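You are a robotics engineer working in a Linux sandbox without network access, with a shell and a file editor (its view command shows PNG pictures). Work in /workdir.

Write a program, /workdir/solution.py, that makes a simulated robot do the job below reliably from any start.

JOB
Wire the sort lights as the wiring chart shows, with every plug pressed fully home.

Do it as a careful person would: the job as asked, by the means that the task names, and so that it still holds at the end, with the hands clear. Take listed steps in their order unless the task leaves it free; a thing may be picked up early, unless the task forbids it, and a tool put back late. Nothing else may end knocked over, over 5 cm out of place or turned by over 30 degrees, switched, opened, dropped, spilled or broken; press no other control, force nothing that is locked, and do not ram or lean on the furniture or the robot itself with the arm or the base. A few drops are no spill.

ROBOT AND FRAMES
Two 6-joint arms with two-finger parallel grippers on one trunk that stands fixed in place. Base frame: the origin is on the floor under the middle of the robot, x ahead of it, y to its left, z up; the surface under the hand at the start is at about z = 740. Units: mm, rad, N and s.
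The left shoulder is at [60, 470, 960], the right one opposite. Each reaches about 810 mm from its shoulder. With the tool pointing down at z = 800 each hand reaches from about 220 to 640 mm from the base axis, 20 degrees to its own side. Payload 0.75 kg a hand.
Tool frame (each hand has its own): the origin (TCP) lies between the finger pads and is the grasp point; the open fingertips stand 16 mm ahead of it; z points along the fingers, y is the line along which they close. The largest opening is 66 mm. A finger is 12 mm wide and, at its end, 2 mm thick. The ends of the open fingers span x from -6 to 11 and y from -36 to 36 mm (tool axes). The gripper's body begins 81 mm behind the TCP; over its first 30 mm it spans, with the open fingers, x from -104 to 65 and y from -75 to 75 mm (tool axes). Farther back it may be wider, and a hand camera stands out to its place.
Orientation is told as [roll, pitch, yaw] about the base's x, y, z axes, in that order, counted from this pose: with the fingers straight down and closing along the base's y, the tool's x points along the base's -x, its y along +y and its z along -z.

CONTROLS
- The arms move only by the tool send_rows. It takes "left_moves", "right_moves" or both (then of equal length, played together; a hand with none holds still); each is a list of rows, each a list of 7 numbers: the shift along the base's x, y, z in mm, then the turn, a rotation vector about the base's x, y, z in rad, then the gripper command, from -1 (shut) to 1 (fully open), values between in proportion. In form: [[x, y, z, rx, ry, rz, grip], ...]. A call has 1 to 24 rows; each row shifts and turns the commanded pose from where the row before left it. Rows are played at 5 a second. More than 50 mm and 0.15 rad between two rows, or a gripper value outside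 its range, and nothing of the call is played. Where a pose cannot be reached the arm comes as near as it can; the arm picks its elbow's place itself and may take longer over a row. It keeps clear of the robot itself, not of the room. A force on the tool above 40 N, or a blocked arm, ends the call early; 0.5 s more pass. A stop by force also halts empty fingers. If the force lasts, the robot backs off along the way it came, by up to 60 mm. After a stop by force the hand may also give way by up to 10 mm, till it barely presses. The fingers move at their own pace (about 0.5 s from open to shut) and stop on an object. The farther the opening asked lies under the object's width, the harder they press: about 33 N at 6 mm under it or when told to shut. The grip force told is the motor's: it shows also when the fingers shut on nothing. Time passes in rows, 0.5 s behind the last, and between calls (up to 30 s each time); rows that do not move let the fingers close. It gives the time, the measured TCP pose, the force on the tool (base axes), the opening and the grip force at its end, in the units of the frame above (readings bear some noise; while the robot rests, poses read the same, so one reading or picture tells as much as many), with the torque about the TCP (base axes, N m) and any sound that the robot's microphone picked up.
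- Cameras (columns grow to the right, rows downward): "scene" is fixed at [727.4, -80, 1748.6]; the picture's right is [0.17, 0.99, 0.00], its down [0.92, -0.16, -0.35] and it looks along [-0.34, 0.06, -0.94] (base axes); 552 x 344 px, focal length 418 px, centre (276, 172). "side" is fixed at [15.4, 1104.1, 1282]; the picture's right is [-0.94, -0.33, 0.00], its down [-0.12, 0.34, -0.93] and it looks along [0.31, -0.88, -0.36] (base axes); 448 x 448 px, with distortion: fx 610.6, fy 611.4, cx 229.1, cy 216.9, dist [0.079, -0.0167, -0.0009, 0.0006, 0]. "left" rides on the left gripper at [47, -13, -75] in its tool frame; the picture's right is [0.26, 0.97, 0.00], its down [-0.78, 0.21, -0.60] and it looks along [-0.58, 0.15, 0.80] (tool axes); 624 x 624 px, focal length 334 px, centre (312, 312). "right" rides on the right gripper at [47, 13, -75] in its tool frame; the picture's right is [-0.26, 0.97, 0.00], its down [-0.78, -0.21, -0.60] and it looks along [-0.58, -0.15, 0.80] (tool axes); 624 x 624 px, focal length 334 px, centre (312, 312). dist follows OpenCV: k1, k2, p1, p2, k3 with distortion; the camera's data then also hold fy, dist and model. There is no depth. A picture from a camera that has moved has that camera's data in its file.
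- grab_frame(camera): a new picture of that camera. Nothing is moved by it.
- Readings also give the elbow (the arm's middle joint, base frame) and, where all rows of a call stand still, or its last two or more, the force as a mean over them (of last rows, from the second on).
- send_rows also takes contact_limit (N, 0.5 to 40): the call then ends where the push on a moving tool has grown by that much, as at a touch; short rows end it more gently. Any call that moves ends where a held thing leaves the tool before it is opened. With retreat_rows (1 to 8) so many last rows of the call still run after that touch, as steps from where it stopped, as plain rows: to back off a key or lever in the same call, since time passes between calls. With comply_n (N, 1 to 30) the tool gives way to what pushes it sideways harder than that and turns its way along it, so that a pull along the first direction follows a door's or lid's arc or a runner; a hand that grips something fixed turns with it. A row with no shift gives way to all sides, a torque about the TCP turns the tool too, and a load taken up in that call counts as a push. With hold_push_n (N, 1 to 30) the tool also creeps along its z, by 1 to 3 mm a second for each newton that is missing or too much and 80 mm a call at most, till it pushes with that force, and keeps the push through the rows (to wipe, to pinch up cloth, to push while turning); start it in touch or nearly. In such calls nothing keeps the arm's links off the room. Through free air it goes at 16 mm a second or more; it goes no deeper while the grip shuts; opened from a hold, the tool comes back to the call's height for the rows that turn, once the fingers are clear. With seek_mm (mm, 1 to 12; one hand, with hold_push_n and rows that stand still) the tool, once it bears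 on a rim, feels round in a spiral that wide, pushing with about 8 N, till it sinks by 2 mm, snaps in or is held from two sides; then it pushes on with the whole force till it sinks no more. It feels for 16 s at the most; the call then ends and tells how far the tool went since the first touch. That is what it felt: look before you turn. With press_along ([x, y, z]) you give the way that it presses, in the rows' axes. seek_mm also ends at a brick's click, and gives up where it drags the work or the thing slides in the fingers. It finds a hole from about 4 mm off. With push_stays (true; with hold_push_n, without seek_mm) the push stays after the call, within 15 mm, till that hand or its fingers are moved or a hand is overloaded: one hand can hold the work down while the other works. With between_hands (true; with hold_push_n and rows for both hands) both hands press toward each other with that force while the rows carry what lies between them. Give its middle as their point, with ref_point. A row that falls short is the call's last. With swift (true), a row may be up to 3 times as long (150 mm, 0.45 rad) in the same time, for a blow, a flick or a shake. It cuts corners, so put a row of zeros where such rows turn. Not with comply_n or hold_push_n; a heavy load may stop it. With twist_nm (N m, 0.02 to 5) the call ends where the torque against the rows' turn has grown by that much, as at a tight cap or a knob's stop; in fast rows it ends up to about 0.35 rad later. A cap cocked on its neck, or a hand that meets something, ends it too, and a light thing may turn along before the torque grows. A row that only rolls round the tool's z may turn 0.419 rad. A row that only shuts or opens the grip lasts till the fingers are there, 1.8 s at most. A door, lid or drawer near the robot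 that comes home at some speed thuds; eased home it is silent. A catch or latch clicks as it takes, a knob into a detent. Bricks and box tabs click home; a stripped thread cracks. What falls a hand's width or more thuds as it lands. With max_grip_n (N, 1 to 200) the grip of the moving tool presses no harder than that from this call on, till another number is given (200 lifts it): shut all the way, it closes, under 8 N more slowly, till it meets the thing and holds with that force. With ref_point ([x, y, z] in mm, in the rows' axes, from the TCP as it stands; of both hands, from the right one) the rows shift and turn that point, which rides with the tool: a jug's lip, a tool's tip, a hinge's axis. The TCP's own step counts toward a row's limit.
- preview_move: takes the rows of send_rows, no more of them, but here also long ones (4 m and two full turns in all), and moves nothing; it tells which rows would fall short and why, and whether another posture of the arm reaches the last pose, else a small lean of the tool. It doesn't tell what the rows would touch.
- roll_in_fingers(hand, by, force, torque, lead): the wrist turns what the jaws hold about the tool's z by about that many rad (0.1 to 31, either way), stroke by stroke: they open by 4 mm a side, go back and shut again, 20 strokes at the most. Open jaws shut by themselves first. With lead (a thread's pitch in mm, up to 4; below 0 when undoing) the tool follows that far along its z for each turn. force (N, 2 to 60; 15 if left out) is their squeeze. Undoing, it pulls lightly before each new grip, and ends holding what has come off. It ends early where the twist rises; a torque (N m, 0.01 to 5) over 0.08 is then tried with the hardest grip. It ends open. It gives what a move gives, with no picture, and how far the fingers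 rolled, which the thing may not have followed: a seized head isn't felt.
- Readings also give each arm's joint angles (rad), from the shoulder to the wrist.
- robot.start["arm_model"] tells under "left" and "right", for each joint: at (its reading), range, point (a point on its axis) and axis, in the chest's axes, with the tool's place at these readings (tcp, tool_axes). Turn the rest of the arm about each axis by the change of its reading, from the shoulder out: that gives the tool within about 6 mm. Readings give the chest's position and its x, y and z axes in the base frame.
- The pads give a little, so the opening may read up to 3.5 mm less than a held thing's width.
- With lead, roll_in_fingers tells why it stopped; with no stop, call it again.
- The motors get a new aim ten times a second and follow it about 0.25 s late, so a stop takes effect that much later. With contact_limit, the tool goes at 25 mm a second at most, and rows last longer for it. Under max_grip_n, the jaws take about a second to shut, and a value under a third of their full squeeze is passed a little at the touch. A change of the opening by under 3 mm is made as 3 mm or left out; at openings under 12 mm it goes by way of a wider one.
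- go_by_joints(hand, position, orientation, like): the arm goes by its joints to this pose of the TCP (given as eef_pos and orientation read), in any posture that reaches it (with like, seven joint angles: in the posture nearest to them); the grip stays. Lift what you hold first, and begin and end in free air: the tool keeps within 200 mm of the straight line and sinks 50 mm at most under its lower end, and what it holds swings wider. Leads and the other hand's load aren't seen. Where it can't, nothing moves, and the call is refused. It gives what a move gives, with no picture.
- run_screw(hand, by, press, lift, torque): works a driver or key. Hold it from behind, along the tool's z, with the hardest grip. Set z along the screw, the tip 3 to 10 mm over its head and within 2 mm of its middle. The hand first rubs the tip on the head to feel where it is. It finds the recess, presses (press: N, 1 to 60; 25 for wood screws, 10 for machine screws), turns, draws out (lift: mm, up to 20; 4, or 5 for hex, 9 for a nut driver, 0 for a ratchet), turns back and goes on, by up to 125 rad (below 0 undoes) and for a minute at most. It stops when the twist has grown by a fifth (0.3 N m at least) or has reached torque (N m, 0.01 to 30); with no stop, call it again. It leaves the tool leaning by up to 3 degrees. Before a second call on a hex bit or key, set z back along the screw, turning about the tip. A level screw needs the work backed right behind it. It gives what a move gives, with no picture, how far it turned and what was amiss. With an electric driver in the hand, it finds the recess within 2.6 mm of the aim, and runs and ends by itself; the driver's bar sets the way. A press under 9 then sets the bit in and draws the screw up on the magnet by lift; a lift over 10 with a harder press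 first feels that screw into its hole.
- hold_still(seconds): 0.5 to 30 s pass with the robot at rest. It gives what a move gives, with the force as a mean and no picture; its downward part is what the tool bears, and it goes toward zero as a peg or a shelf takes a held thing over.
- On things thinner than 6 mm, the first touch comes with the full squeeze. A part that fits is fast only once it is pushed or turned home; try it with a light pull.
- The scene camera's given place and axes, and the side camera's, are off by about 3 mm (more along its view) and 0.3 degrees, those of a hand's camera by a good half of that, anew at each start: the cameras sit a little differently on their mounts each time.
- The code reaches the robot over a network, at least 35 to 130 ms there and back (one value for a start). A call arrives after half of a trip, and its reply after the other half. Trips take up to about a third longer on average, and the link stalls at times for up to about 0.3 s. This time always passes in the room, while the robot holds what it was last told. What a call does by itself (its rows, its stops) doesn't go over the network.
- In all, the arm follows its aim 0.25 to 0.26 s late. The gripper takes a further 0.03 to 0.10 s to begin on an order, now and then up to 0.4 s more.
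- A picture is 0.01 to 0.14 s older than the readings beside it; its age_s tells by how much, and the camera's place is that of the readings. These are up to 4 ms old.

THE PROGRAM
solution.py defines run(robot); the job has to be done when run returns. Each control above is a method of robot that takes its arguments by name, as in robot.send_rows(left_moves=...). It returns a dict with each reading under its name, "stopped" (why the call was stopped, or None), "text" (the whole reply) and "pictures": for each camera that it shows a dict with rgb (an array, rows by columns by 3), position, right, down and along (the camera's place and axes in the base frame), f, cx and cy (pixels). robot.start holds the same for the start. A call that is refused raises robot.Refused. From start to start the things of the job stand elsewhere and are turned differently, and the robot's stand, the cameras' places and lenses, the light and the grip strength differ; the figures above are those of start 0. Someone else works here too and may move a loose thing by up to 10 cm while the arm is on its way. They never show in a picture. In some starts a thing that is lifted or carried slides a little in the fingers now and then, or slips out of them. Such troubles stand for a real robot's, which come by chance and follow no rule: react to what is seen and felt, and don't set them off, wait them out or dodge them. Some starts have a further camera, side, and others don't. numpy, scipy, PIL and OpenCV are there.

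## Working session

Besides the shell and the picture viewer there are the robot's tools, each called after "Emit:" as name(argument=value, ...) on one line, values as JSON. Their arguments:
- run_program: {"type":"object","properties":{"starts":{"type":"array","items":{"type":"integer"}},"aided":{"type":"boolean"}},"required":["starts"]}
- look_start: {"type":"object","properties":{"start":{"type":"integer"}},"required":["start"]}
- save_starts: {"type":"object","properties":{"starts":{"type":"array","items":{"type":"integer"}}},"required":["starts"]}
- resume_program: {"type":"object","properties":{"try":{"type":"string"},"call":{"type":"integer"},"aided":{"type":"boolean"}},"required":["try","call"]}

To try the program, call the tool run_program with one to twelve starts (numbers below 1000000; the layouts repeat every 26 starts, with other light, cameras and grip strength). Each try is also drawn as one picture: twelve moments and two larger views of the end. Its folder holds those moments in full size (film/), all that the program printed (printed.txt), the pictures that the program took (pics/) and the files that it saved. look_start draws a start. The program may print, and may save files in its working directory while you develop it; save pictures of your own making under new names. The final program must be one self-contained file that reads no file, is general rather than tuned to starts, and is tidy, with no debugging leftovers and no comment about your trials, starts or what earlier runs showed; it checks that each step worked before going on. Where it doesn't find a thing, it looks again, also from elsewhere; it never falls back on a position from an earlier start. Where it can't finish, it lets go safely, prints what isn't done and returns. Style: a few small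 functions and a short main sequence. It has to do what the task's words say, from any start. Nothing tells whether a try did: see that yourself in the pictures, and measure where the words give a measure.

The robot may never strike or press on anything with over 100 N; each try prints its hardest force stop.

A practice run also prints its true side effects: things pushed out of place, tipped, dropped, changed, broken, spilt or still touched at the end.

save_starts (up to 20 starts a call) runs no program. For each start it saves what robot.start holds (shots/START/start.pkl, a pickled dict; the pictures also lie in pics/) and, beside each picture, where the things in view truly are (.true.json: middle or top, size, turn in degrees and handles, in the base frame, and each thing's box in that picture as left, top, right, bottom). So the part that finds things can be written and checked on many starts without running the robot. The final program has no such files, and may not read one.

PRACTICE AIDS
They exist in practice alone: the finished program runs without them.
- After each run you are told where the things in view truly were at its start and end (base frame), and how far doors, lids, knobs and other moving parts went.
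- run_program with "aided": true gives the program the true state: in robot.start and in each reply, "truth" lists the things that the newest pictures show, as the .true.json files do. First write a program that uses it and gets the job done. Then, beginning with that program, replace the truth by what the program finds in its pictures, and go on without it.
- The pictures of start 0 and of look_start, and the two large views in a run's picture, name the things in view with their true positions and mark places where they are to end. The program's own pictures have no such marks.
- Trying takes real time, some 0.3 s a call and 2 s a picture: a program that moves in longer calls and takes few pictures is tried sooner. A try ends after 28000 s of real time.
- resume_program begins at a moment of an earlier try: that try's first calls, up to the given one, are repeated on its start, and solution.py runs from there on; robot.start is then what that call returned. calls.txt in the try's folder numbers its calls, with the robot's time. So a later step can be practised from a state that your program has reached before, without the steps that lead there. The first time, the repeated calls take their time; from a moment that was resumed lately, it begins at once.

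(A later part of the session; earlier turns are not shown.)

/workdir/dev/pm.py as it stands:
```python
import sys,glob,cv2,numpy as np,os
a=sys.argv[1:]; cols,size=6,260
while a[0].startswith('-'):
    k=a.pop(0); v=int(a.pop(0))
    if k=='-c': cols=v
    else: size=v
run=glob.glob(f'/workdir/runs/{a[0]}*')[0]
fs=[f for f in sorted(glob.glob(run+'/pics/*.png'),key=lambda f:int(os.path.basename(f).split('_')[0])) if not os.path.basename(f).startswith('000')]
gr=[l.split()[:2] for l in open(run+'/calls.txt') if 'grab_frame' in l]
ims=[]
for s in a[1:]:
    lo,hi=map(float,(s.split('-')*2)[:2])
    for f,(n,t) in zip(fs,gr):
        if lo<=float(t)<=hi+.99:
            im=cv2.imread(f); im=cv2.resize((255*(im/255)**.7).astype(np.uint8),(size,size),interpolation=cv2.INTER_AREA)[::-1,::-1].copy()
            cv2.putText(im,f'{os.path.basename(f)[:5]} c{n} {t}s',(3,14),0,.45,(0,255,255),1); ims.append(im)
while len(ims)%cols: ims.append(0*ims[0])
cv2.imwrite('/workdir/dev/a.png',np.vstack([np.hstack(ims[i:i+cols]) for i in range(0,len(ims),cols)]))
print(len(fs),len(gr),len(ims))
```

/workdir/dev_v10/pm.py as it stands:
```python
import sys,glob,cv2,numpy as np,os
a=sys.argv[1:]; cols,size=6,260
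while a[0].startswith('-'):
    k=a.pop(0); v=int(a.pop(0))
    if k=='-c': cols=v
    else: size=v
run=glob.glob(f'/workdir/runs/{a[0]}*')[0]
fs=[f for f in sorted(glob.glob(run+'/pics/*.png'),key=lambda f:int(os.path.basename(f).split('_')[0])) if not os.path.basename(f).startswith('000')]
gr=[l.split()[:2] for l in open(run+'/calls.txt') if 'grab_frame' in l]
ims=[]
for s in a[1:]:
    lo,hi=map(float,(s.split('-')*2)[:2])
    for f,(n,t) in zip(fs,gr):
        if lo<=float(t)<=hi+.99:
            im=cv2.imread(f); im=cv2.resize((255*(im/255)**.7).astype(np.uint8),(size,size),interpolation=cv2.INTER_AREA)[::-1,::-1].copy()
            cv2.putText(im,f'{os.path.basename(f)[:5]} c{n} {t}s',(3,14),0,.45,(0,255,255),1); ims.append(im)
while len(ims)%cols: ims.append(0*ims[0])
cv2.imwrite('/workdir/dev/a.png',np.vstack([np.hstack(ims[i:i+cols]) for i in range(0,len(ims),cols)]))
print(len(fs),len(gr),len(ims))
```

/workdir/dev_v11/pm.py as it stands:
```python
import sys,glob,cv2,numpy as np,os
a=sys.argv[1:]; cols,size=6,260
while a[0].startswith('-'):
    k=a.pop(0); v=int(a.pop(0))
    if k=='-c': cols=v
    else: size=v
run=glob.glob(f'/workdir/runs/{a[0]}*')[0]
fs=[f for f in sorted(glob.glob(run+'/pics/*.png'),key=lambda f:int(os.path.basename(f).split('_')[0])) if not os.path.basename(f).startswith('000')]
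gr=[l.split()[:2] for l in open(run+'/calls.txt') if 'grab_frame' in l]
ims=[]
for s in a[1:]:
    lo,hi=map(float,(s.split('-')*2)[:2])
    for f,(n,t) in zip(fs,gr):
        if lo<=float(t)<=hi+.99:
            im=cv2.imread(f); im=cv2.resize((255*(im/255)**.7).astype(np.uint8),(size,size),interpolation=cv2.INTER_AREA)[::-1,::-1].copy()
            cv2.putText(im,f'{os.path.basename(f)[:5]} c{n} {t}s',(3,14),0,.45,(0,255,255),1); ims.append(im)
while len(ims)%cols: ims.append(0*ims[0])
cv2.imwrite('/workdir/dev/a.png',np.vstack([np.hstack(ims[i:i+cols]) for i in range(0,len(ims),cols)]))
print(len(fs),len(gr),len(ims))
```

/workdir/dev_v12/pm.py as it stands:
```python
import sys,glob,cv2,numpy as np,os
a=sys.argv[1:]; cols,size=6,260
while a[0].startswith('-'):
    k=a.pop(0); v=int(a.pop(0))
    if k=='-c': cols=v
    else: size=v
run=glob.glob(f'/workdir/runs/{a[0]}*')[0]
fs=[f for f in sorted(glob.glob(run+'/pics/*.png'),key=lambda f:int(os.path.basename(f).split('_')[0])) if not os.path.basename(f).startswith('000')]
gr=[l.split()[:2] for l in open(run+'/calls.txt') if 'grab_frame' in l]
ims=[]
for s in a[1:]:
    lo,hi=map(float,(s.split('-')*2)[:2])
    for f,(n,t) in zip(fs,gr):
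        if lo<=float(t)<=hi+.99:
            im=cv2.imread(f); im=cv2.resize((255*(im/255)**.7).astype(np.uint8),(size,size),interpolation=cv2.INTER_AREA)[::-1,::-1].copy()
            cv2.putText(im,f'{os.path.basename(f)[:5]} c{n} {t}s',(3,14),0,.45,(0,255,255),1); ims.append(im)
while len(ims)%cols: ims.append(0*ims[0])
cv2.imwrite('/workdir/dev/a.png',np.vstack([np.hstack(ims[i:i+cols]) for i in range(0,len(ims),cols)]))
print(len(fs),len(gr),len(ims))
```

View /workdir/dev/a.png

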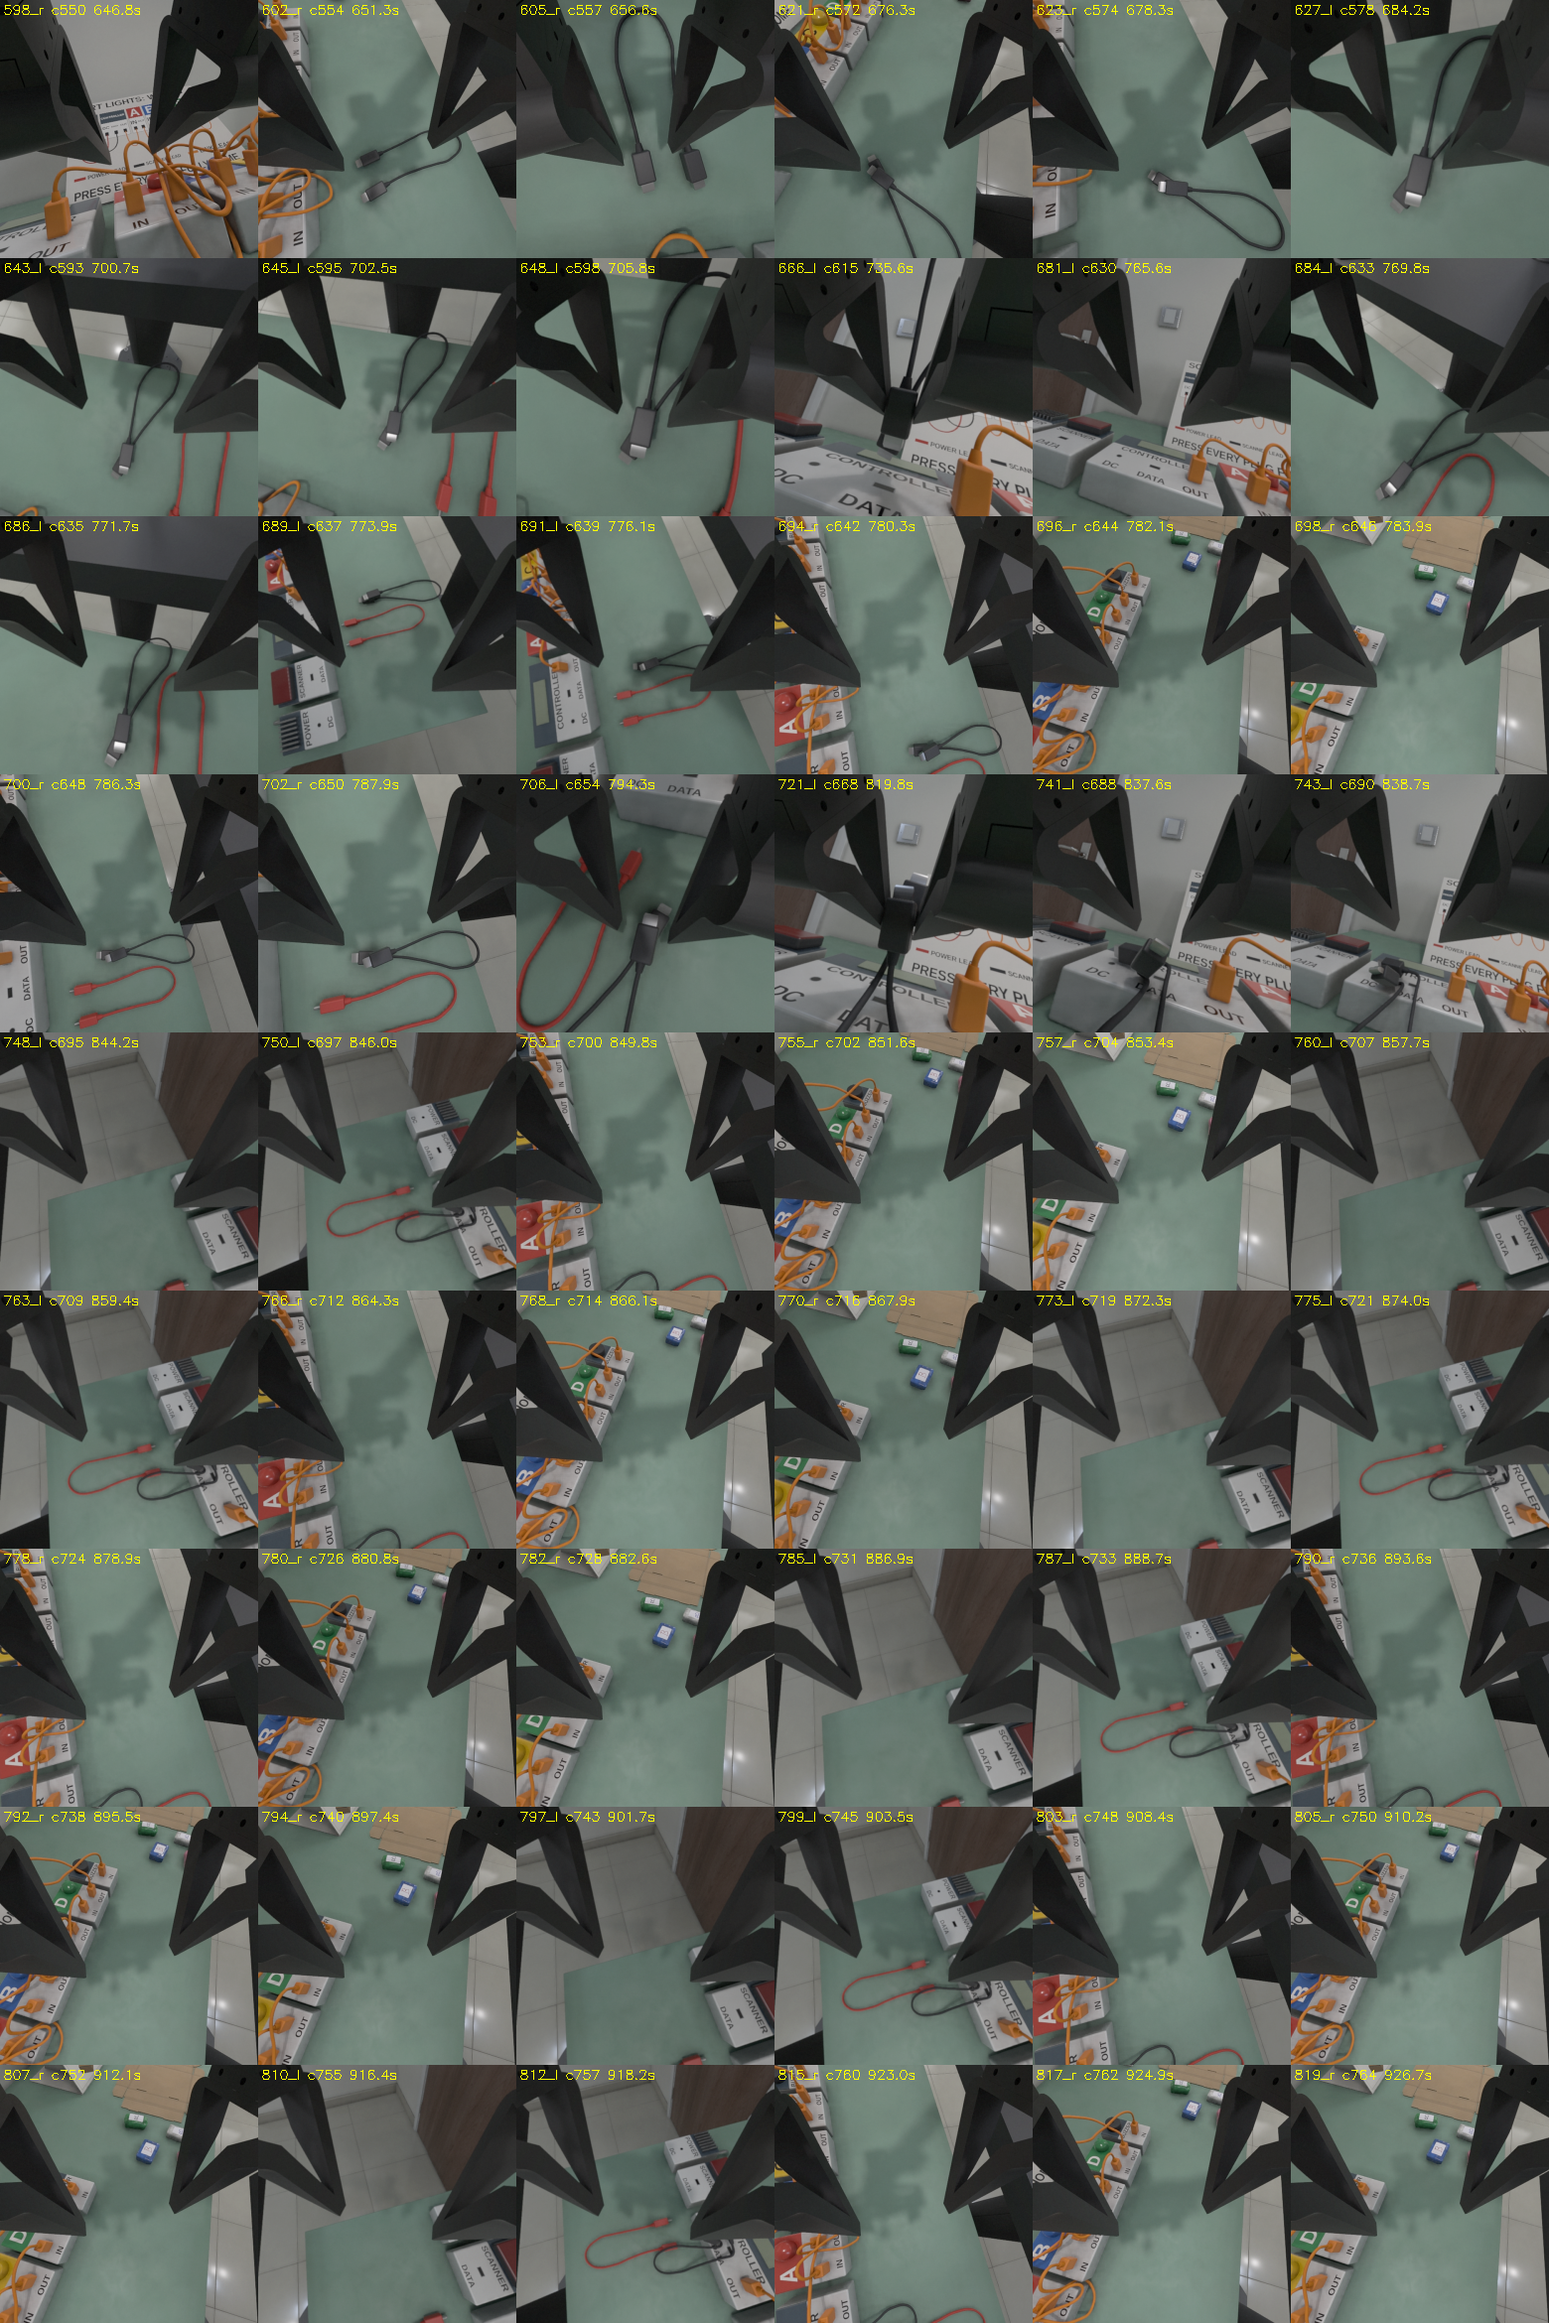

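```bash
cd /workdir/dev && python3 pm.py -c 6 -s 300 071_start308 960-1340
```

```text
127 127 42
```

View /workdir/dev/a.png

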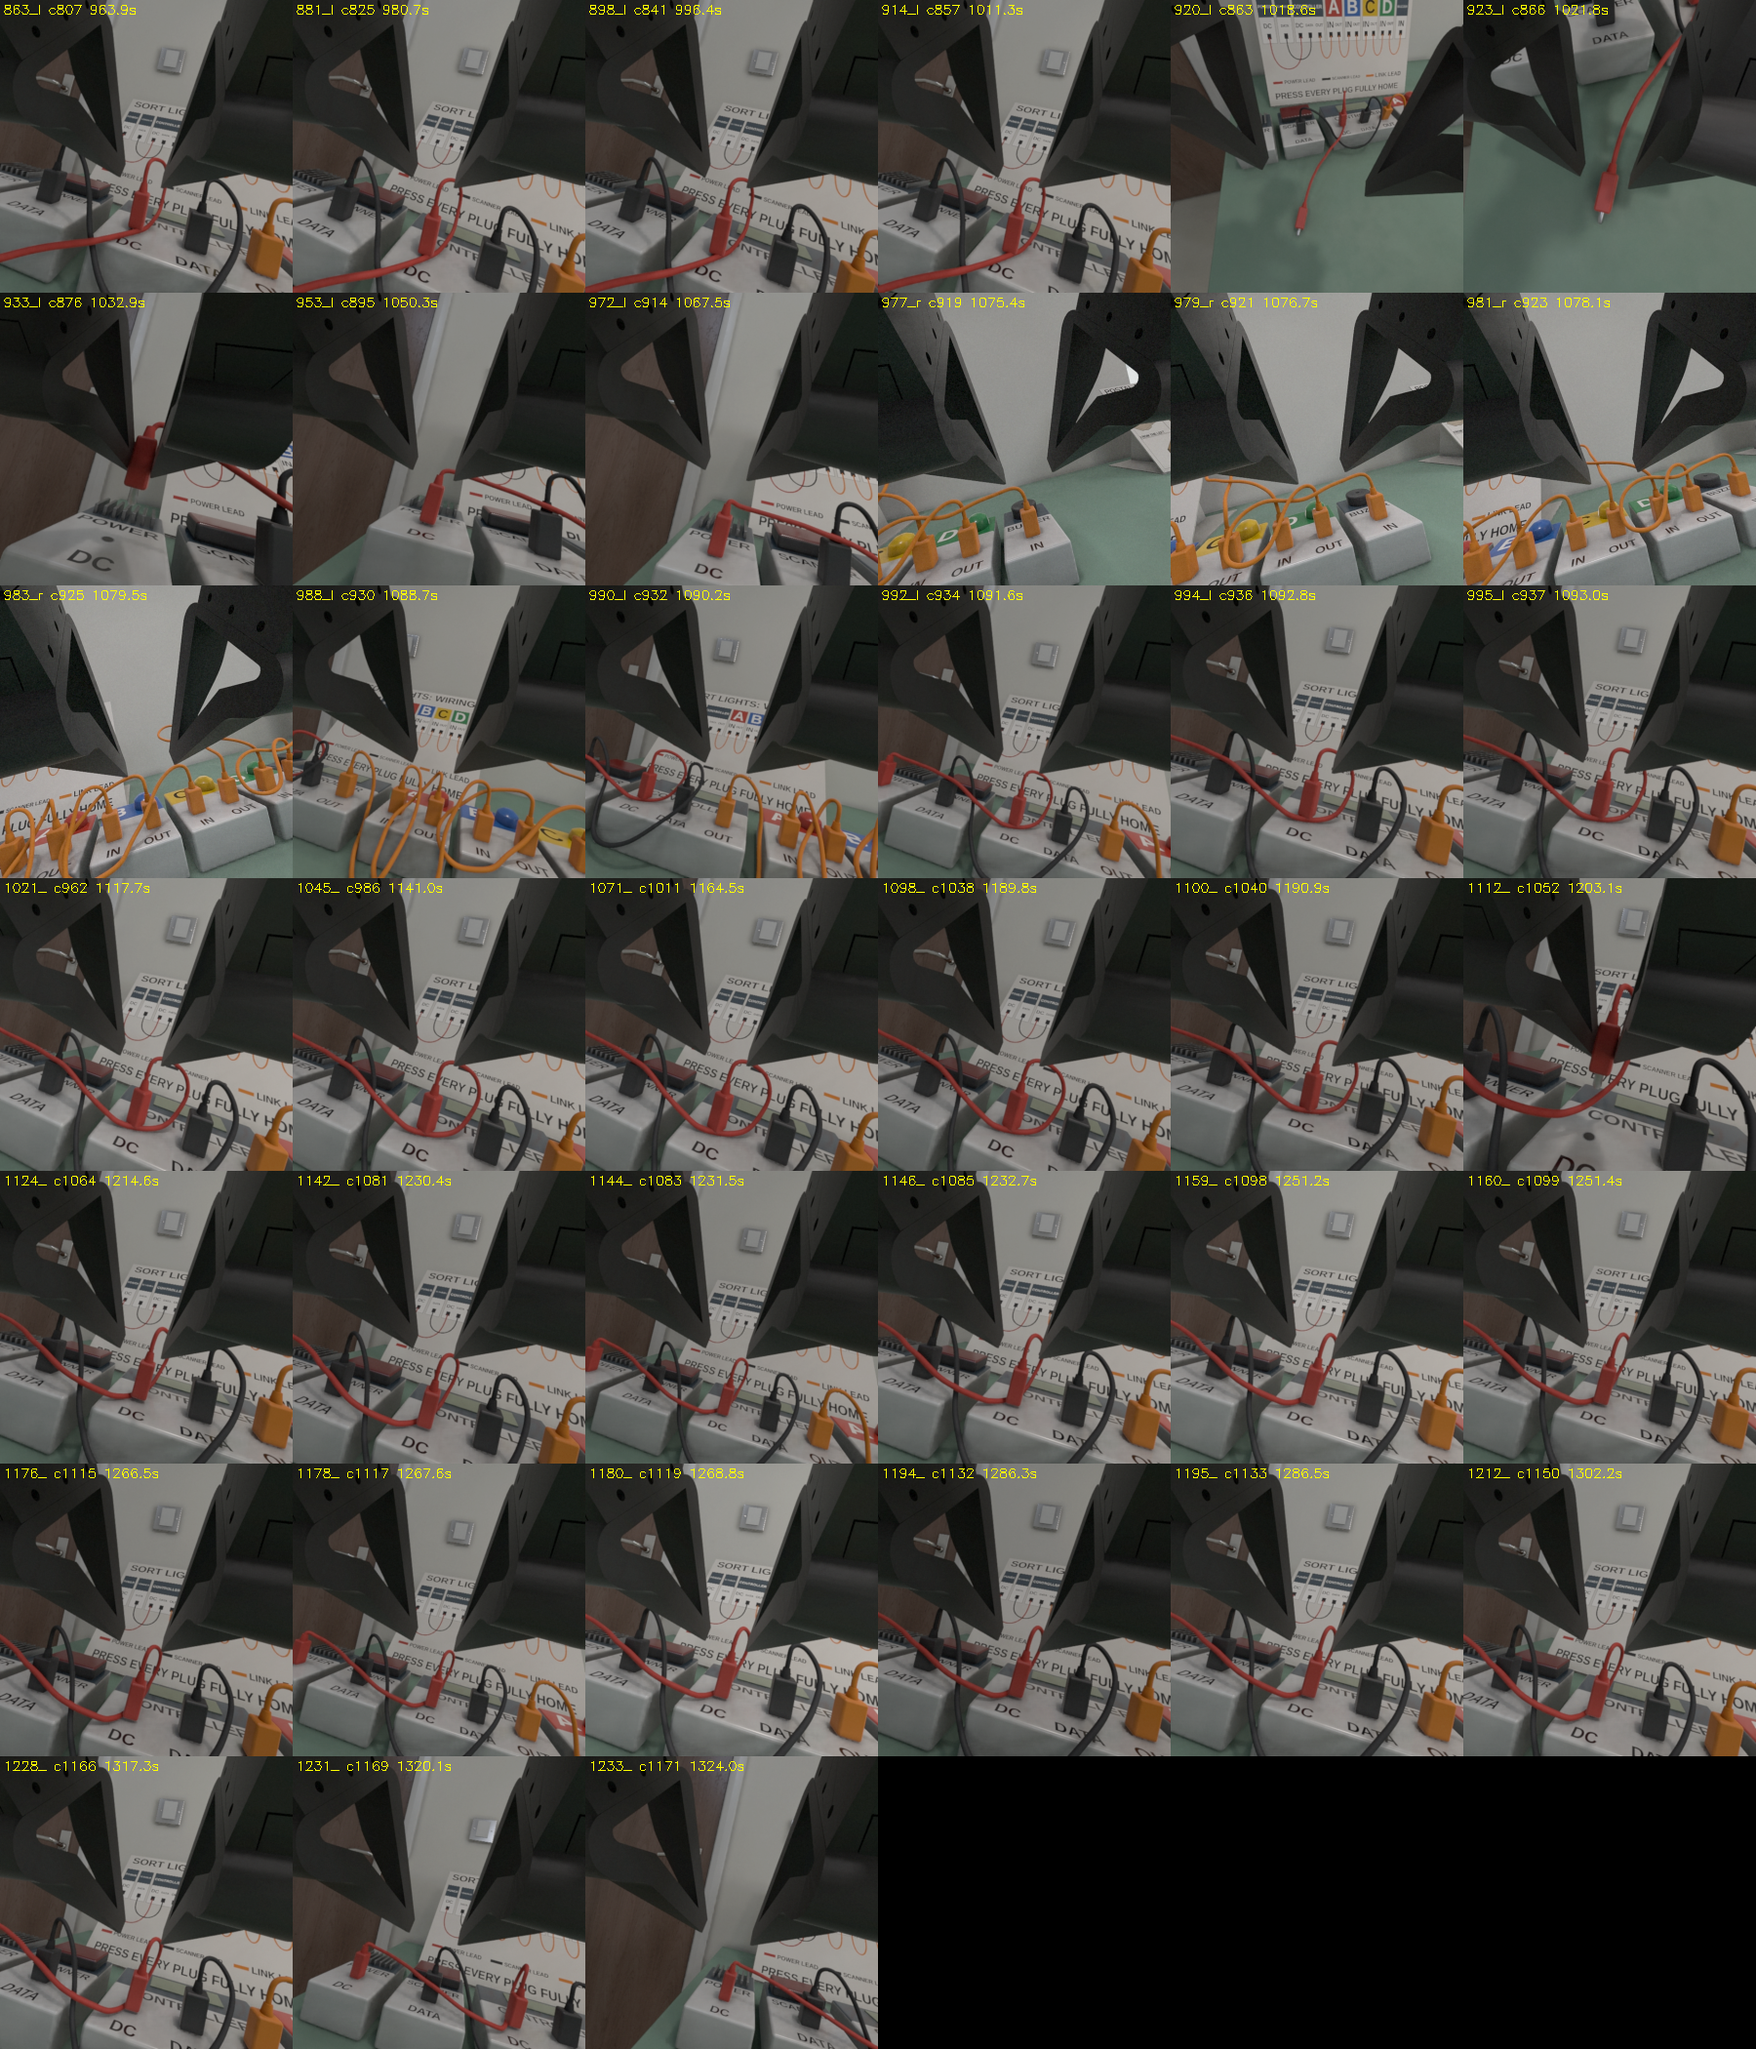

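```bash
cd /workdir/dev && cat > zz.py <<'E'
import sys,glob,cv2,numpy as np
run=sys.argv[1]; ims=[]
for a in sys.argv[2:]:
    n,x,y=a.split(',')
    f=glob.glob(f'/workdir/runs/{run}/pics/{n}_*.png')[0]
    im=cv2.imread(f)[::-1,::-1]
    x,y=int(x),int(y); h=80
    im=cv2.copyMakeBorder(im,h,h,h,h,0)[y:y+2*h,x:x+2*h]
    im=cv2.resize((255*(im/255)**.6).astype(np.uint8),(440,440),interpolation=cv2.INTER_CUBIC)
    cv2.putText(im,n,(3,14),0,.5,(0,255,255),1); ims.append(im)
while len(ims)%4: ims.append(0*ims[0])
cv2.imwrite('a.png',np.vstack([np.hstack(ims[i:i+4]) for i in range(0,len(ims),4)]))
E
python3 zz.py 071_start308 914,290,490 990,130,420 992,305,470 994,305,450 1021,305,485 1098,290,490 1124,310,440 1146,305,450 1176,290,500 1180,305,450 1228,290,500 1231,475,540; cat w_plug.py | sed -n 1,252p
```

```text
from w_eye import *

# ---------------------------------------------------------------------------------------------------------------------
# Seeing the plugs

# Length, width and thickness of each kind of plug's body, and of its metal shell.
BODY = {'link': (28.0, 17.0, 14.0), 'scanner': (30.0, 18.0, 13.0), 'power': (30.0, 13.0, 13.0)}
SHELL = {'link': (13.0, 11.7, 8.0), 'scanner': (9.0, 12.0, 4.5), 'power': (10.0, 5.5, 5.5)}
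CORD = ((4, 3.2), (6, 2.9), (11, 2.2), (14, 2.2), (17, 2.2))  # distance behind the body, and radius there


class Plug:
    """The middle of a plug body's front face, and its axes: toward the tip, along its width, along its thickness."""

    def __init__(self, kind, place, axes, score=0.0, view=None):
        self.kind, self.place, self.axes, self.score, self.view = kind, place, axes, score, view

    def at(self, local):
        return self.place + local @ self.axes.T

    def moved(self, change):
        """The plug shifted, and turned about its middle, in its own axes."""
        pivot = -BODY[self.kind][0] / 2 * X
        axes = self.axes @ rot(change[3:6])
        return Plug(self.kind, self.at(pivot + change[:3]) - axes @ pivot, axes, self.score, self.view)

    def carried(self, p, R):
        return Plug(self.kind, p + R @ self.place, R @ self.axes, self.score)

    def middle(self):
        return self.at(-BODY[self.kind][0] / 2 * X)

    def tip(self):
        return self.at(SHELL[self.kind][0] * X)

    def level_axes(self):
        return rot(np.arctan2(self.axes[1, 0], self.axes[0, 0]) * Z)

    def lowest(self):
        body = self.at((CORNERS - X) * BODY[self.kind] / 2 - 1.5 * CORNERS)
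        shell = self.at((CORNERS + X) * SHELL[self.kind] / 2 - CORNERS)
        return min(body[:, 2].min() - 1.5, shell[:, 2].min() - 1)


def same_place(a, b, within):
    return np.linalg.norm((a.middle() - b.middle())[:2]) < within


def apart_from(plugs, others, within=15):
    """Those of these plugs that are at the place of none of the others."""
    return [plug for plug in plugs if not any(same_place(plug, other, within) for other in others)]


def bench_colour(view, row):
    """The logarithm of the bench's colour, from the strip before the line of sockets."""
    xs, ys = row - np.arange(60, 210, 4), view.place[1] + np.arange(-280, 280, 4)
    seen, valid = view.from_above(blur(view.rgb, 1.5), xs, ys, BENCH)
    logs = np.log(seen[valid] + 6)
    return np.median(logs[:, 1]) + np.median(logs - logs[:, 1:2], 0)


def lead_mask(view, kind):
    """How much each pixel looks like a lead of this kind; colours are taken against the bench's green."""
    if kind in view.masks:
        return view.masks[kind]
    red, green, blue = (np.log(blur(view.rgb, 0.8) + 6) - view.bench).transpose(2, 0, 1)
    warm, cold = red - green - 0.22, blue - green - 0.12
    orange = ramp(-cold / np.maximum(warm, 0.05), 0.35, 0.65)
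    if kind == 'link':
        mask = ramp(warm, 0.08, 0.32) * orange
    elif kind == 'power':
        mask = ramp(warm, 0.2, 0.55) * (1 - orange)
    else:
        grey = ramp(warm + 0.6 * cold, -0.21, -0.09) * ramp(warm, 0.25, 0.1) * ramp(cold, 0.32, 0.18)
        mask = grey * ramp(green + 0.18 * view.axes[2, 2], 0.05, -0.2)  # faces seen from above are lit more brightly
    return view.masks.setdefault(kind, (mask * view.free).astype(np.float32))


def trace_cord(view, plug):
    """Pixels along the cord that leaves a plug, as far as it can be followed; it goes straight on at crossings."""
    mask, length = blur(lead_mask(view, plug.kind), 1.0), BODY[plug.kind][0]
    back, at = view.project(plug.at(np.outer([-length + 2, -length - 3], X)))
    step, heading, path = np.linalg.norm(at - back), np.arctan2(*(at - back)[::-1]), [at]
    turns = np.linspace(-0.7, 0.7, 21)
    for _ in range(70):
        ways = step * np.c_[np.cos(heading + turns), np.sin(heading + turns)]
        support = sample(mask, path[-1] + ways[:, None] * np.arange(0.5, 2.6, 0.5)[:, None]).mean(1)
        best = np.argmax(support - 0.4 * turns ** 2)
        if support[best] < 0.2:
            break
        heading += turns[best]
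        path.append(path[-1] + ways[best])


def cord_behind(view, plug):
    """The plug, turned end for end if a cord leaves only what was taken for its front."""
    turned = plug.moved(np.r_[0 * X, np.pi * Z])
    return turned if len(trace_cord(view, plug)) < 5 and len(trace_cord(view, turned)) > 11 else plug


def plug_pattern(kind, angle, pitch):
    """A filter for a body of the lead's colour with a cord behind it, and nothing such beside or before it."""
    length, width, thickness = BODY[kind]
    front = length / 2 + (7 if kind == 'scanner' else 0)
    a, b = np.meshgrid(*[np.arange(-22, 23) * pitch] * 2, indexing='ij')
    along, aside = a * np.cos(angle) + b * np.sin(angle), np.abs(b * np.cos(angle) - a * np.sin(angle))
    parts = ((1.0, (np.abs(along) < length / 2 - 1) & (aside < (width + thickness) / 4 - 1.5)),
             (-0.7, (np.abs(along) < length / 2) & (aside > width / 2 + 3) & (aside < width / 2 + 9)),
             (-0.35, (along > front + 3) & (along < front + 13) & (aside < 4)),
             (-0.35, (along < -length / 2 - 4) & (along > -length / 2 - 12) & (aside > 6) & (aside < 11)),
             (0.35, (along < -length / 2 - 2) & (along > -length / 2 - 18) & (aside < 2.5)))
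    return sum(weight * part / part.sum() for weight, part in parts).astype(np.float32)


def spot_plugs(view, kind, xs, ys):
    """The plugs of one kind that lie about level on this part of the bench."""
    z, length, angles = BENCH + 9, BODY[kind][0], np.radians(np.arange(0, 360, 10))
    mask, valid = view.from_above(lead_mask(view, kind) ** 2, xs, ys, z)
    scores = np.array([cv2.filter2D(mask, -1, plug_pattern(kind, angle, xs[1] - xs[0])) for angle in angles])
    best, found = scores.max(0) * cv2.erode(valid.astype(np.uint8), np.ones((19, 19))), []
    while best.max() > 0.92 and len(found) < 12:
        i, j = np.unravel_index(best.argmax(), best.shape)
        axes = rot(angles[scores[:, i, j].argmax()] * Z)
        place = np.array([xs[i], ys[j], z]) + axes[:, 0] * length / 2
        found.append(cord_behind(view, Plug(kind, place, axes, float(best[i, j]), view)))
        for x, y, _ in found[-1].at(np.outer([-10, -length, -length - 12], X)):
            best[np.hypot(*np.meshgrid(xs - x, ys - y, indexing='ij')) < 13] = 0
    return found


def box_outline(view, plug, corners, radius):
    """Points (in the plug's axes), picture normals and radii on the outline of a rounded box; and its hull."""
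    pixels = view.project(plug.at(corners))
    hull = cv2.convexHull(pixels.astype(np.float32), returnPoints=False).ravel()
    found = []
    for i, j in zip(hull, np.roll(hull, 1)):
        along = pixels[j] - pixels[i]
        if np.linalg.norm(along) > 5:
            normal = unit(along[::-1] * [-1, 1])
            normal *= np.sign(normal @ (pixels[i] - pixels.mean(0)))
            shares = np.linspace(0.06, 0.94, int(np.clip(np.linalg.norm(along) / 4, 3, 14)))
            found += [(corners[i] + t * (corners[j] - corners[i]), normal, radius) for t in shares]
    return found, pixels[hull].astype(np.float32)


def outline(view, plug):
    """Outline points, normals and radii of body, cord and shell, and which of them belong to the shell."""
    def unhidden(parts):
        margin = 1.6 * view.f / np.linalg.norm(plug.place - view.place) + 2
        return [part for part in parts
                if cv2.pointPolygonTest(hull, view.project(plug.at(part[0])).tolist(), True) < -margin]

    body, shell = np.array(BODY[plug.kind]), np.array(SHELL[plug.kind])
    found, hull = box_outline(view, plug, (CORNERS - X) * body / 2 - 1.6 * CORNERS, 1.6)
    ends = view.project(plug.at(np.array([0 * X, -body[0] * X])))
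    normal = unit((ends[1] - ends[0])[::-1] * [-1, 1] + 1e-6)
    found += unhidden((-(body[0] + back) * X, k * normal, radius) for back, radius in CORD for k in (1, -1))
    if plug.kind == 'power':
        metal = [(ahead * X, k * normal, shell[1] / 2) for ahead in np.linspace(2, 8, 5) for k in (1, -1)]
    else:
        metal = box_outline(view, plug, (CORNERS + X) * (shell - 1.5 * X) / 2 - 0.2 * CORNERS, 0.2)[0]
        metal = [part for part in metal if abs(part[1] @ normal) > 0.7]
    points, normals, radii = map(np.array, zip(*found, *unhidden(metal)))
    return points, normals, radii, np.arange(len(points)) >= len(found)


class Silhouette:
    """A plug's outline in one view, and the edges that the picture has near it."""

    def __init__(self, view, plug):
        self.view, self.scale = view, view.f / np.linalg.norm(plug.place - view.place)
        self.mask, self.colour = -blur(lead_mask(view, plug.kind), 0.7), blur(np.sqrt(view.rgb), 0.7)

    def pixels(self, plug, sway):
        points = plug.at(self.points)
        radii = self.radii * self.view.f / np.linalg.norm(points - self.view.place, axis=1)
        return self.view.project(points) + self.normals * radii[:, None] + sway

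    def search(self, plug, sway, span):
        """Find the edges of the lead's colour within span mm; with no span, any edge that is very near."""
        self.points, self.normals, self.radii, metal = outline(self.view, plug)
        pixels = self.pixels(plug, sway)
        if span:
            shift, strength = find_edges(self.view, self.mask, pixels, self.normals, max(round(span * self.scale), 3))
            self.trust = ramp(strength, 0, 0.15) ** 2 * ~metal
        else:
            shift, strength = find_edges(self.view, self.colour, pixels, self.normals, 2.5, True)
            self.trust = ramp(strength, 0, 0.5) ** 2
        self.edges = pixels + shift[:, None] * self.normals
        self.width = np.full(len(shift), max(span * self.scale / 3, 0.6))

    def misfit(self, plug, sway):
        return np.sum((self.pixels(plug, sway) - self.edges) * self.normals, 1)


def fit_plug(views, start, doubts):
    """Fit a plug's outline to its pictures, of which all but the last may sway a little; the last gives the score.

    doubts(plug) tells how far a pose goes against what is known besides, in standard deviations.
    """
    def misfit(x):
        plug, pairs = start.moved(x), list(zip(shapes, x[6:].reshape(-1, 2)))
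        sways = [sway / (shape.scale * (0.01 if shape is shapes[-1] else 1.5)) for shape, sway in pairs]
        return np.concatenate([shape.misfit(plug, sway) for shape, sway in pairs] + [doubts(plug)] + sways)

    shapes, x = [Silhouette(view, start) for view in views], np.zeros(6 + 2 * len(views))
    damping = np.diag(np.r_[[0.01] * 3, [10] * 3, np.zeros(len(x) - 6)])
    for span in (5.0, 4.0, 3.0, 2.0, 1.4, 0.0, 0.0):
        for shape, sway in zip(shapes, x[6:].reshape(-1, 2)):
            shape.search(start.moved(x), sway, span)
        trust, width = np.concatenate([(shape.trust, shape.width) for shape in shapes], 1)
        miss, J = slopes(misfit, x, 1e-3)
        step = np.zeros(len(x))
        for _ in range(4):
            left = (miss + J @ step)[:len(trust)]
            weight = np.r_[trust / (1 + (left / width) ** 2) / (1.5 * width) ** 2, np.ones(len(miss) - len(trust))]
            step = -np.linalg.solve(J.T @ (J * weight[:, None]) + damping, J.T @ (weight * miss))
        x = x + step
    plug, agreement = start.moved(x), np.sqrt(trust) * np.exp(-(left / 0.9) ** 2)
    plug.score = float(agreement[-len(shapes[-1].trust):].mean() - 0.003 * np.sum(np.square(doubts(plug))))
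    plug.view = views[-1]
    return plug


def fit_lying(views, seen):
    """The full pose of a plug that rests on the bench: flat or on its side, level or with its tip down."""
    def doubts(plug):
        return [(plug.lowest() - BENCH) / 2.0, plug.axes[2, 0] / 0.3, plug.axes[2, 1] * plug.axes[2, 2] / 0.2]

    sight, fits = unit(seen.middle() - views[0].place), []
    rolls = (0.0,) if seen.kind == 'power' else (0.0, np.pi / 2)
    backs = (0, 6) if seen.kind == 'scanner' else (0,)  # the shell of a grey plug may have been taken for its body
    for roll, pitch, back in itertools.product(rolls, (0.0, 0.35), backs):
        start = Plug(seen.kind, 0 * X, seen.level_axes() @ rot(pitch * Y) @ rot(roll * X))
        start.place = seen.middle() - start.middle() - back * seen.axes[:, 0]
        start.place = start.place + sight * (BENCH - start.lowest()) / sight[2]
        fits.append(fit_plug(views, start, doubts))
    LOG('  lying', *[f'{p.score:.2f} {p.middle()[2]:.0f} {describe(p).round()}' for p in fits])  # DEV
    return max(fits, key=lambda plug: plug.score - 0.05 * abs(plug.axes[2, 1]))


def fit_near(view, expected, spread, starts):
    """The pose of a plug that is expected here; spread is in its own axes, starts are changes to try from."""
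    def doubts(plug):
        return np.r_[(plug.middle() - expected.middle()) @ expected.axes, turn_of(expected.axes.T @ plug.axes)] / spread

    return max((fit_plug([view], expected.moved(np.array(start, float)), doubts) for start in starts), key=SCORE)


def describe(plug):  # DEV
    return np.degrees([np.arctan2(plug.axes[1, 0], plug.axes[0, 0]), -np.arcsin(plug.axes[2, 0]), np.arctan2(plug.axes[2, 1], plug.axes[2, 2])])  # DEV
```

View /workdir/dev/a.png

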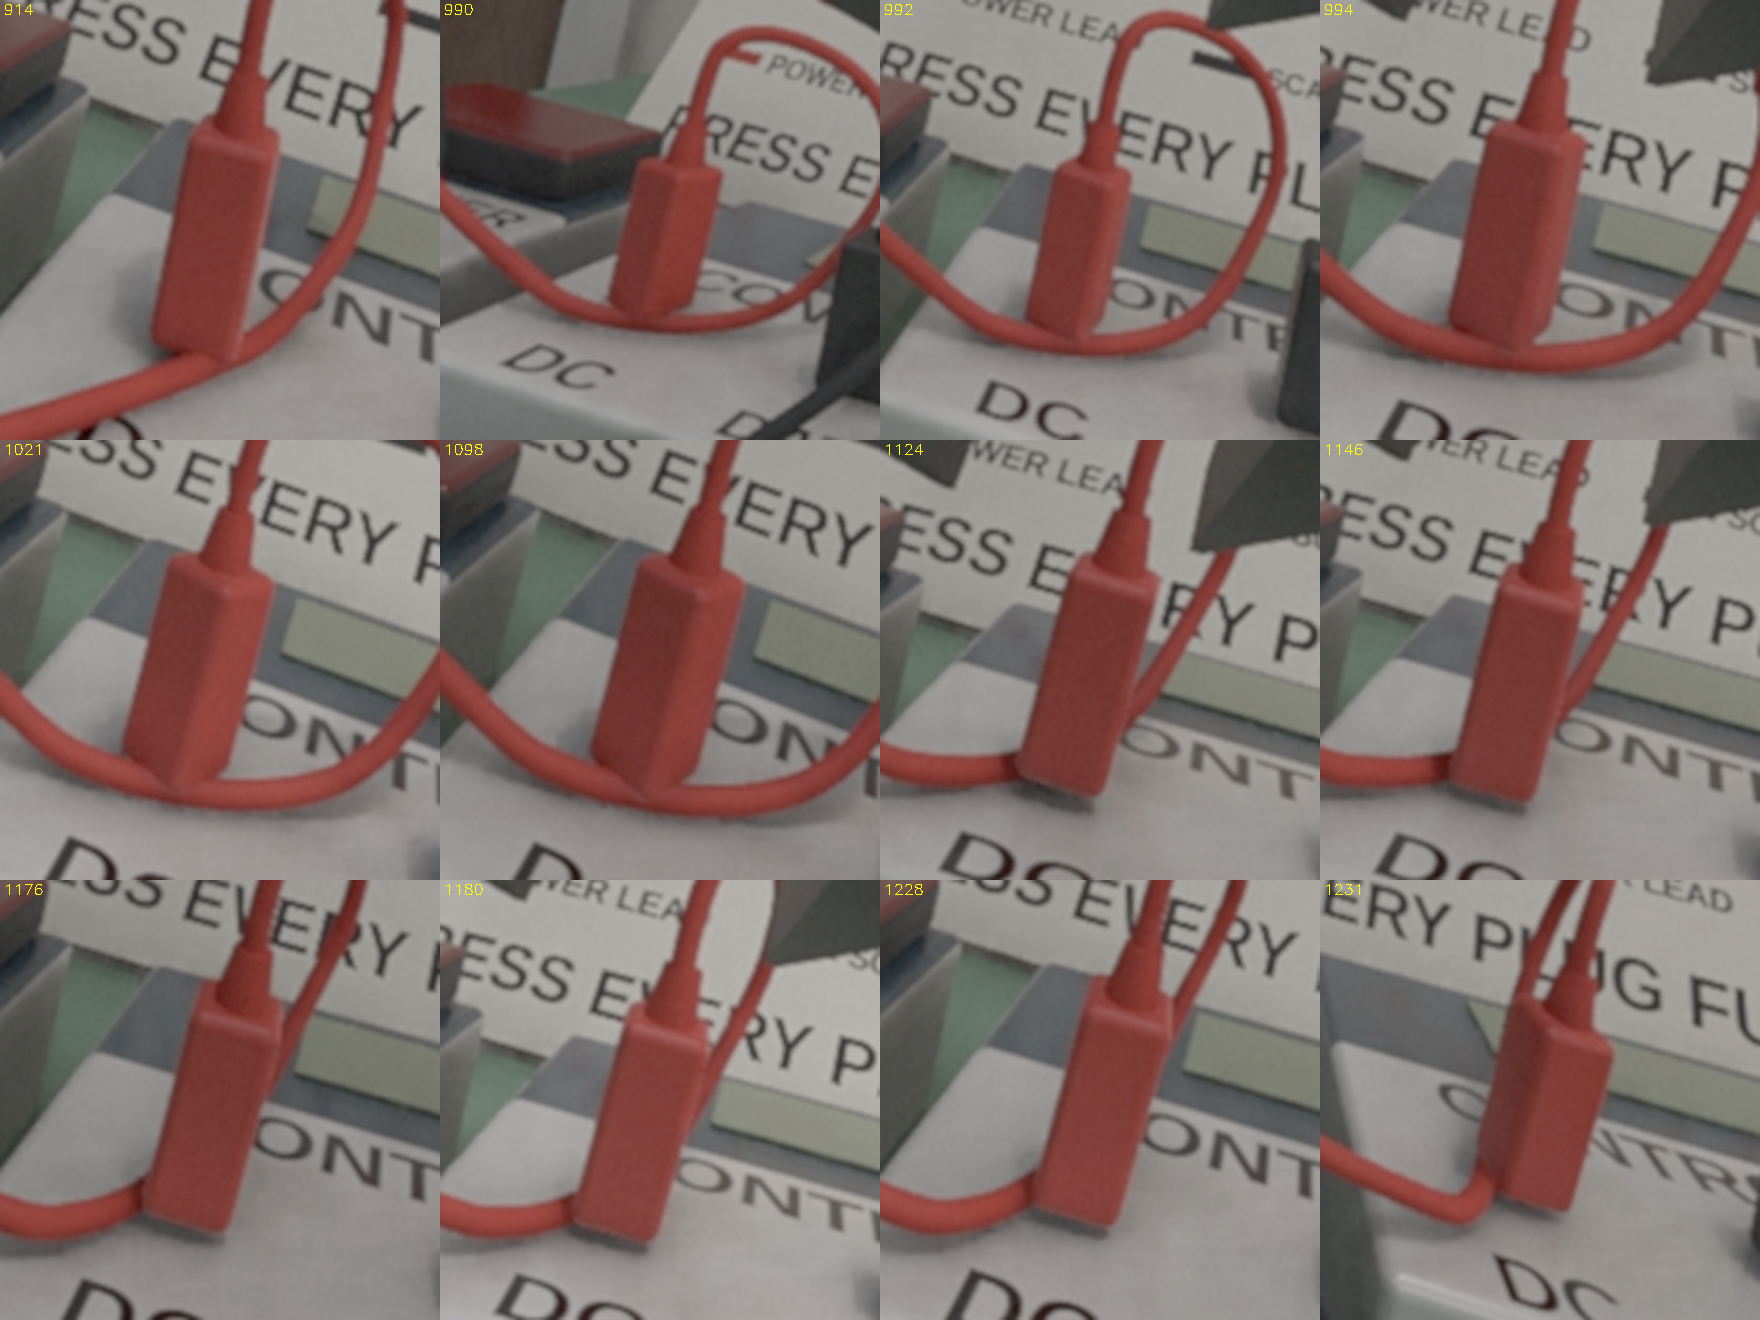

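```bash
cd /workdir/dev && cat t_crop.py; for s in 245 253; do echo == $s; grep -n "standing\|SEATED\|AGAIN\|ANEW\|CARRY\|KEEP\|stand" ../runs/058_start$s/log.txt | cut -c1-150 | awk '{print}' | tail -90 | grep -v "^.*keep" | tail -48; done; ls ../runs/058_start245 | head -8
```

```text
import sys
from k import *
ims=[]
for a in sys.argv[1:]:
    run,nums=a.split(':')
    for f in files(run,nums.split(',')):
        tag,v,kw=ld(f); p=kw['plug']
        u=v.project(p.middle()); w=int(int(os.environ.get("W",90))*v.f/np.linalg.norm(v.place-p.middle()))
        im=draw(v,{},int(os.environ.get("S",360)),[int(u[0]-w/2),int(u[1]-w/2),w],'')[::-1,::-1].copy()
        cv2.putText(im,run[-3:]+' '+os.path.basename(f)[:3],(3,15),0,.5,(0,255,255),1); ims.append(im)
sheet(ims,min(len(ims),int(os.environ.get("C",4))))
== 245
944:standing CONTROLLER DC 0.57 1.00 [-0.47 0.22 0.95] [4.73 -0.15 2.32]
945:SEATED CONTROLLER DC 805.00
951:KEEP 80 look
960:KEEP 81 near
969:CARRY POWER DC 0 None 
975:KEEP 82 held
995:KEEP 83 stand
996:standing POWER DC 0.56 1.00 [-0.47 -0.27 3.35] [0.93 -1.21 -1.77]
1014:KEEP 84 stand
1015:standing POWER DC 0.56 1.00 [-0.83 0.19 -0.23] [1.54 -1.89 -0.67]
1016:SEATED POWER DC 856.00
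1025:KEEP 85 stand
1026:standing BUZZER IN 0.51 1.00 [-0.07 -0.42 -0.23] [1.10 0.11 0.84]
1030:KEEP 86 stand
1031:standing D OUT 0.58 1.00 [0.19 -0.33 -0.53] [1.05 0.38 0.49]
1033:KEEP 87 stand
1034:standing D IN 0.50 1.00 [-0.008 0.096 -0.138] [1.00 0.39 0.44]
1038:KEEP 88 stand
1039:standing C OUT 0.54 1.00 [0.12 -0.45 -0.35] [-0.81 0.22 -0.09]
1041:KEEP 89 stand
1042:standing C IN 0.50 1.00 [0.16 0.34 -0.41] [-2.62 0.26 -1.35]
1049:KEEP 90 stand
1050:standing B OUT 0.65 1.00 [-0.08 0.11 -0.42] [0.14 -0.33 -0.03]
1052:KEEP 91 stand
1053:standing B IN 0.63 1.00 [-0.11 0.38 -0.23] [0.18 0.34 0.38]
1057:KEEP 92 stand
1058:standing A OUT 0.65 1.00 [-0.24 0.12 -0.40] [0.47 -0.37 -0.40]
1060:KEEP 93 stand
1061:standing A IN 0.66 1.00 [-0.27 0.31 -0.31] [-0.39 -0.41 -0.04]
1065:KEEP 94 stand
1066:standing CONTROLLER OUT 0.60 1.00 [-0.29 -0.32 -0.26] [0.01 -0.59 -0.18]
1068:KEEP 95 stand
1069:standing CONTROLLER DATA 0.68 0.88 [0.40 -0.46 -0.15] [-0.02 0.77 0.11]
1077:KEEP 96 stand
1078:standing CONTROLLER DC 0.52 1.00 [-0.16 0.94 1.38] [-0.63 -0.08 1.78]
1079:AGAIN CONTROLLER DC
1083:KEEP 97 stand
1084:standing CONTROLLER DC 0.46 1.00 [-0.29 0.76 1.46] [1.10 0.07 2.14]
1087:KEEP 98 stand
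1088:standing CONTROLLER DC 0.46 1.00 [-0.33 0.83 1.50] [2.48 0.03 2.15]
1104:KEEP 99 stand
1105:standing CONTROLLER DC 0.53 1.00 [-0.62 0.59 1.36] [3.52 -0.56 3.09]
1123:KEEP 100 stand
1124:standing CONTROLLER DC 0.54 1.00 [-0.81 0.35 0.47] [5.1 -0.8 3.2]
1128:KEEP 101 stand
1129:standing SCANNER DATA 0.57 0.99 [0.28 -0.31 -1.17] [1.61 0.92 -0.43]
1133:KEEP 102 stand
1134:standing POWER DC 0.58 1.00 [-0.33 0.16 -0.11] [0.78 -0.71 -0.74]
== 253
1200:KEEP 101 held
1223:KEEP 102 held
1259:KEEP 103 stand
1260:standing POWER DC 0.69 1.00 [-0.03 -0.35 -0.01] [-0.03 0.92 -0.30]
1276:KEEP 104 stand
1277:standing POWER DC 0.53 1.00 [-0.32 0.13 -0.27] [0.51 -1.09 -0.06]
1278:SEATED POWER DC 1105.80
1286:KEEP 105 stand
1287:standing BUZZER IN 0.63 1.00 [-0.107 -0.016 -0.080] [-0.45 0.47 -1.36]
1291:KEEP 106 stand
1292:standing D OUT 0.63 1.00 [-0.24 0.42 -0.08] [-0.12 -0.25 -0.36]
1294:KEEP 107 stand
1295:standing D IN 0.64 1.00 [-0.65 0.57 -0.13] [2.07 -1.02 -0.02]
1299:KEEP 108 stand
1300:standing C OUT 0.70 1.00 [-0.32 0.25 -0.19] [-0.75 -0.34 -0.07]
1302:KEEP 109 stand
1303:standing C IN 0.64 1.00 [-0.33 0.42 -0.26] [2.37 0.13 0.60]
1307:KEEP 110 stand
1308:standing B OUT 0.68 1.00 [-0.32 -0.64 0.09] [-0.50 -0.29 -0.61]
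1310:KEEP 111 stand
1311:standing B IN 0.55 1.00 [-0.35 -0.24 -0.23] [1.31 -0.47 -0.45]
1318:KEEP 112 stand
1319:standing A OUT 0.58 1.00 [-0.156 0.057 -0.140] [0.216 -0.095 -0.277]
1321:KEEP 113 stand
1322:standing A IN 0.57 1.00 [-0.094 -0.181 -0.024] [-0.49 -0.20 0.82]
1326:KEEP 114 stand
1327:standing CONTROLLER OUT 0.66 1.00 [-0.166 0.211 -0.269] [-1.11 -0.33 -0.30]
1329:KEEP 115 stand
1330:standing CONTROLLER DATA 0.65 1.00 [0.25 0.55 2.18] [-1.35 1.53 2.73]
1331:AGAIN CONTROLLER DATA
1335:KEEP 116 stand
1336:standing CONTROLLER DATA 0.63 1.00 [-0.08 0.14 2.32] [-3.54 0.18 4.34]
1339:KEEP 117 stand
1340:standing CONTROLLER DATA 0.62 1.00 [-0.11 0.09 2.34] [-3.30 0.09 4.45]
1357:KEEP 118 stand
1358:standing CONTROLLER DATA 0.54 0.99 [-0.70 1.42 2.14] [-2.47 -1.62 3.56]
1374:KEEP 119 stand
1375:standing CONTROLLER DATA 0.49 0.98 [-0.69 1.36 2.11] [-1.63 -1.46 3.77]
1391:KEEP 120 stand
1392:standing CONTROLLER DATA 0.51 1.00 [-0.54 1.32 2.86] [-2.01 -0.76 3.61]
1409:KEEP 121 stand
1410:standing CONTROLLER DATA 0.53 1.00 [-0.86 1.42 2.08] [-3.27 -1.97 3.46]
1414:KEEP 122 stand
1415:standing CONTROLLER DC 0.60 0.74 [-0.27 0.73 -0.04] [-1.64 -0.64 0.23]
1419:KEEP 123 stand
1420:standing SCANNER DATA 0.56 1.00 [0.28 0.45 -2.13] [0.78 1.30 1.40]
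1424:KEEP 124 stand
1425:standing POWER DC 0.57 1.00 [-0.31 0.04 0.24] [1.05 -0.66 -0.48]
calls.txt
check
film
film.png
keep
log.txt
pics
printed.txt
```

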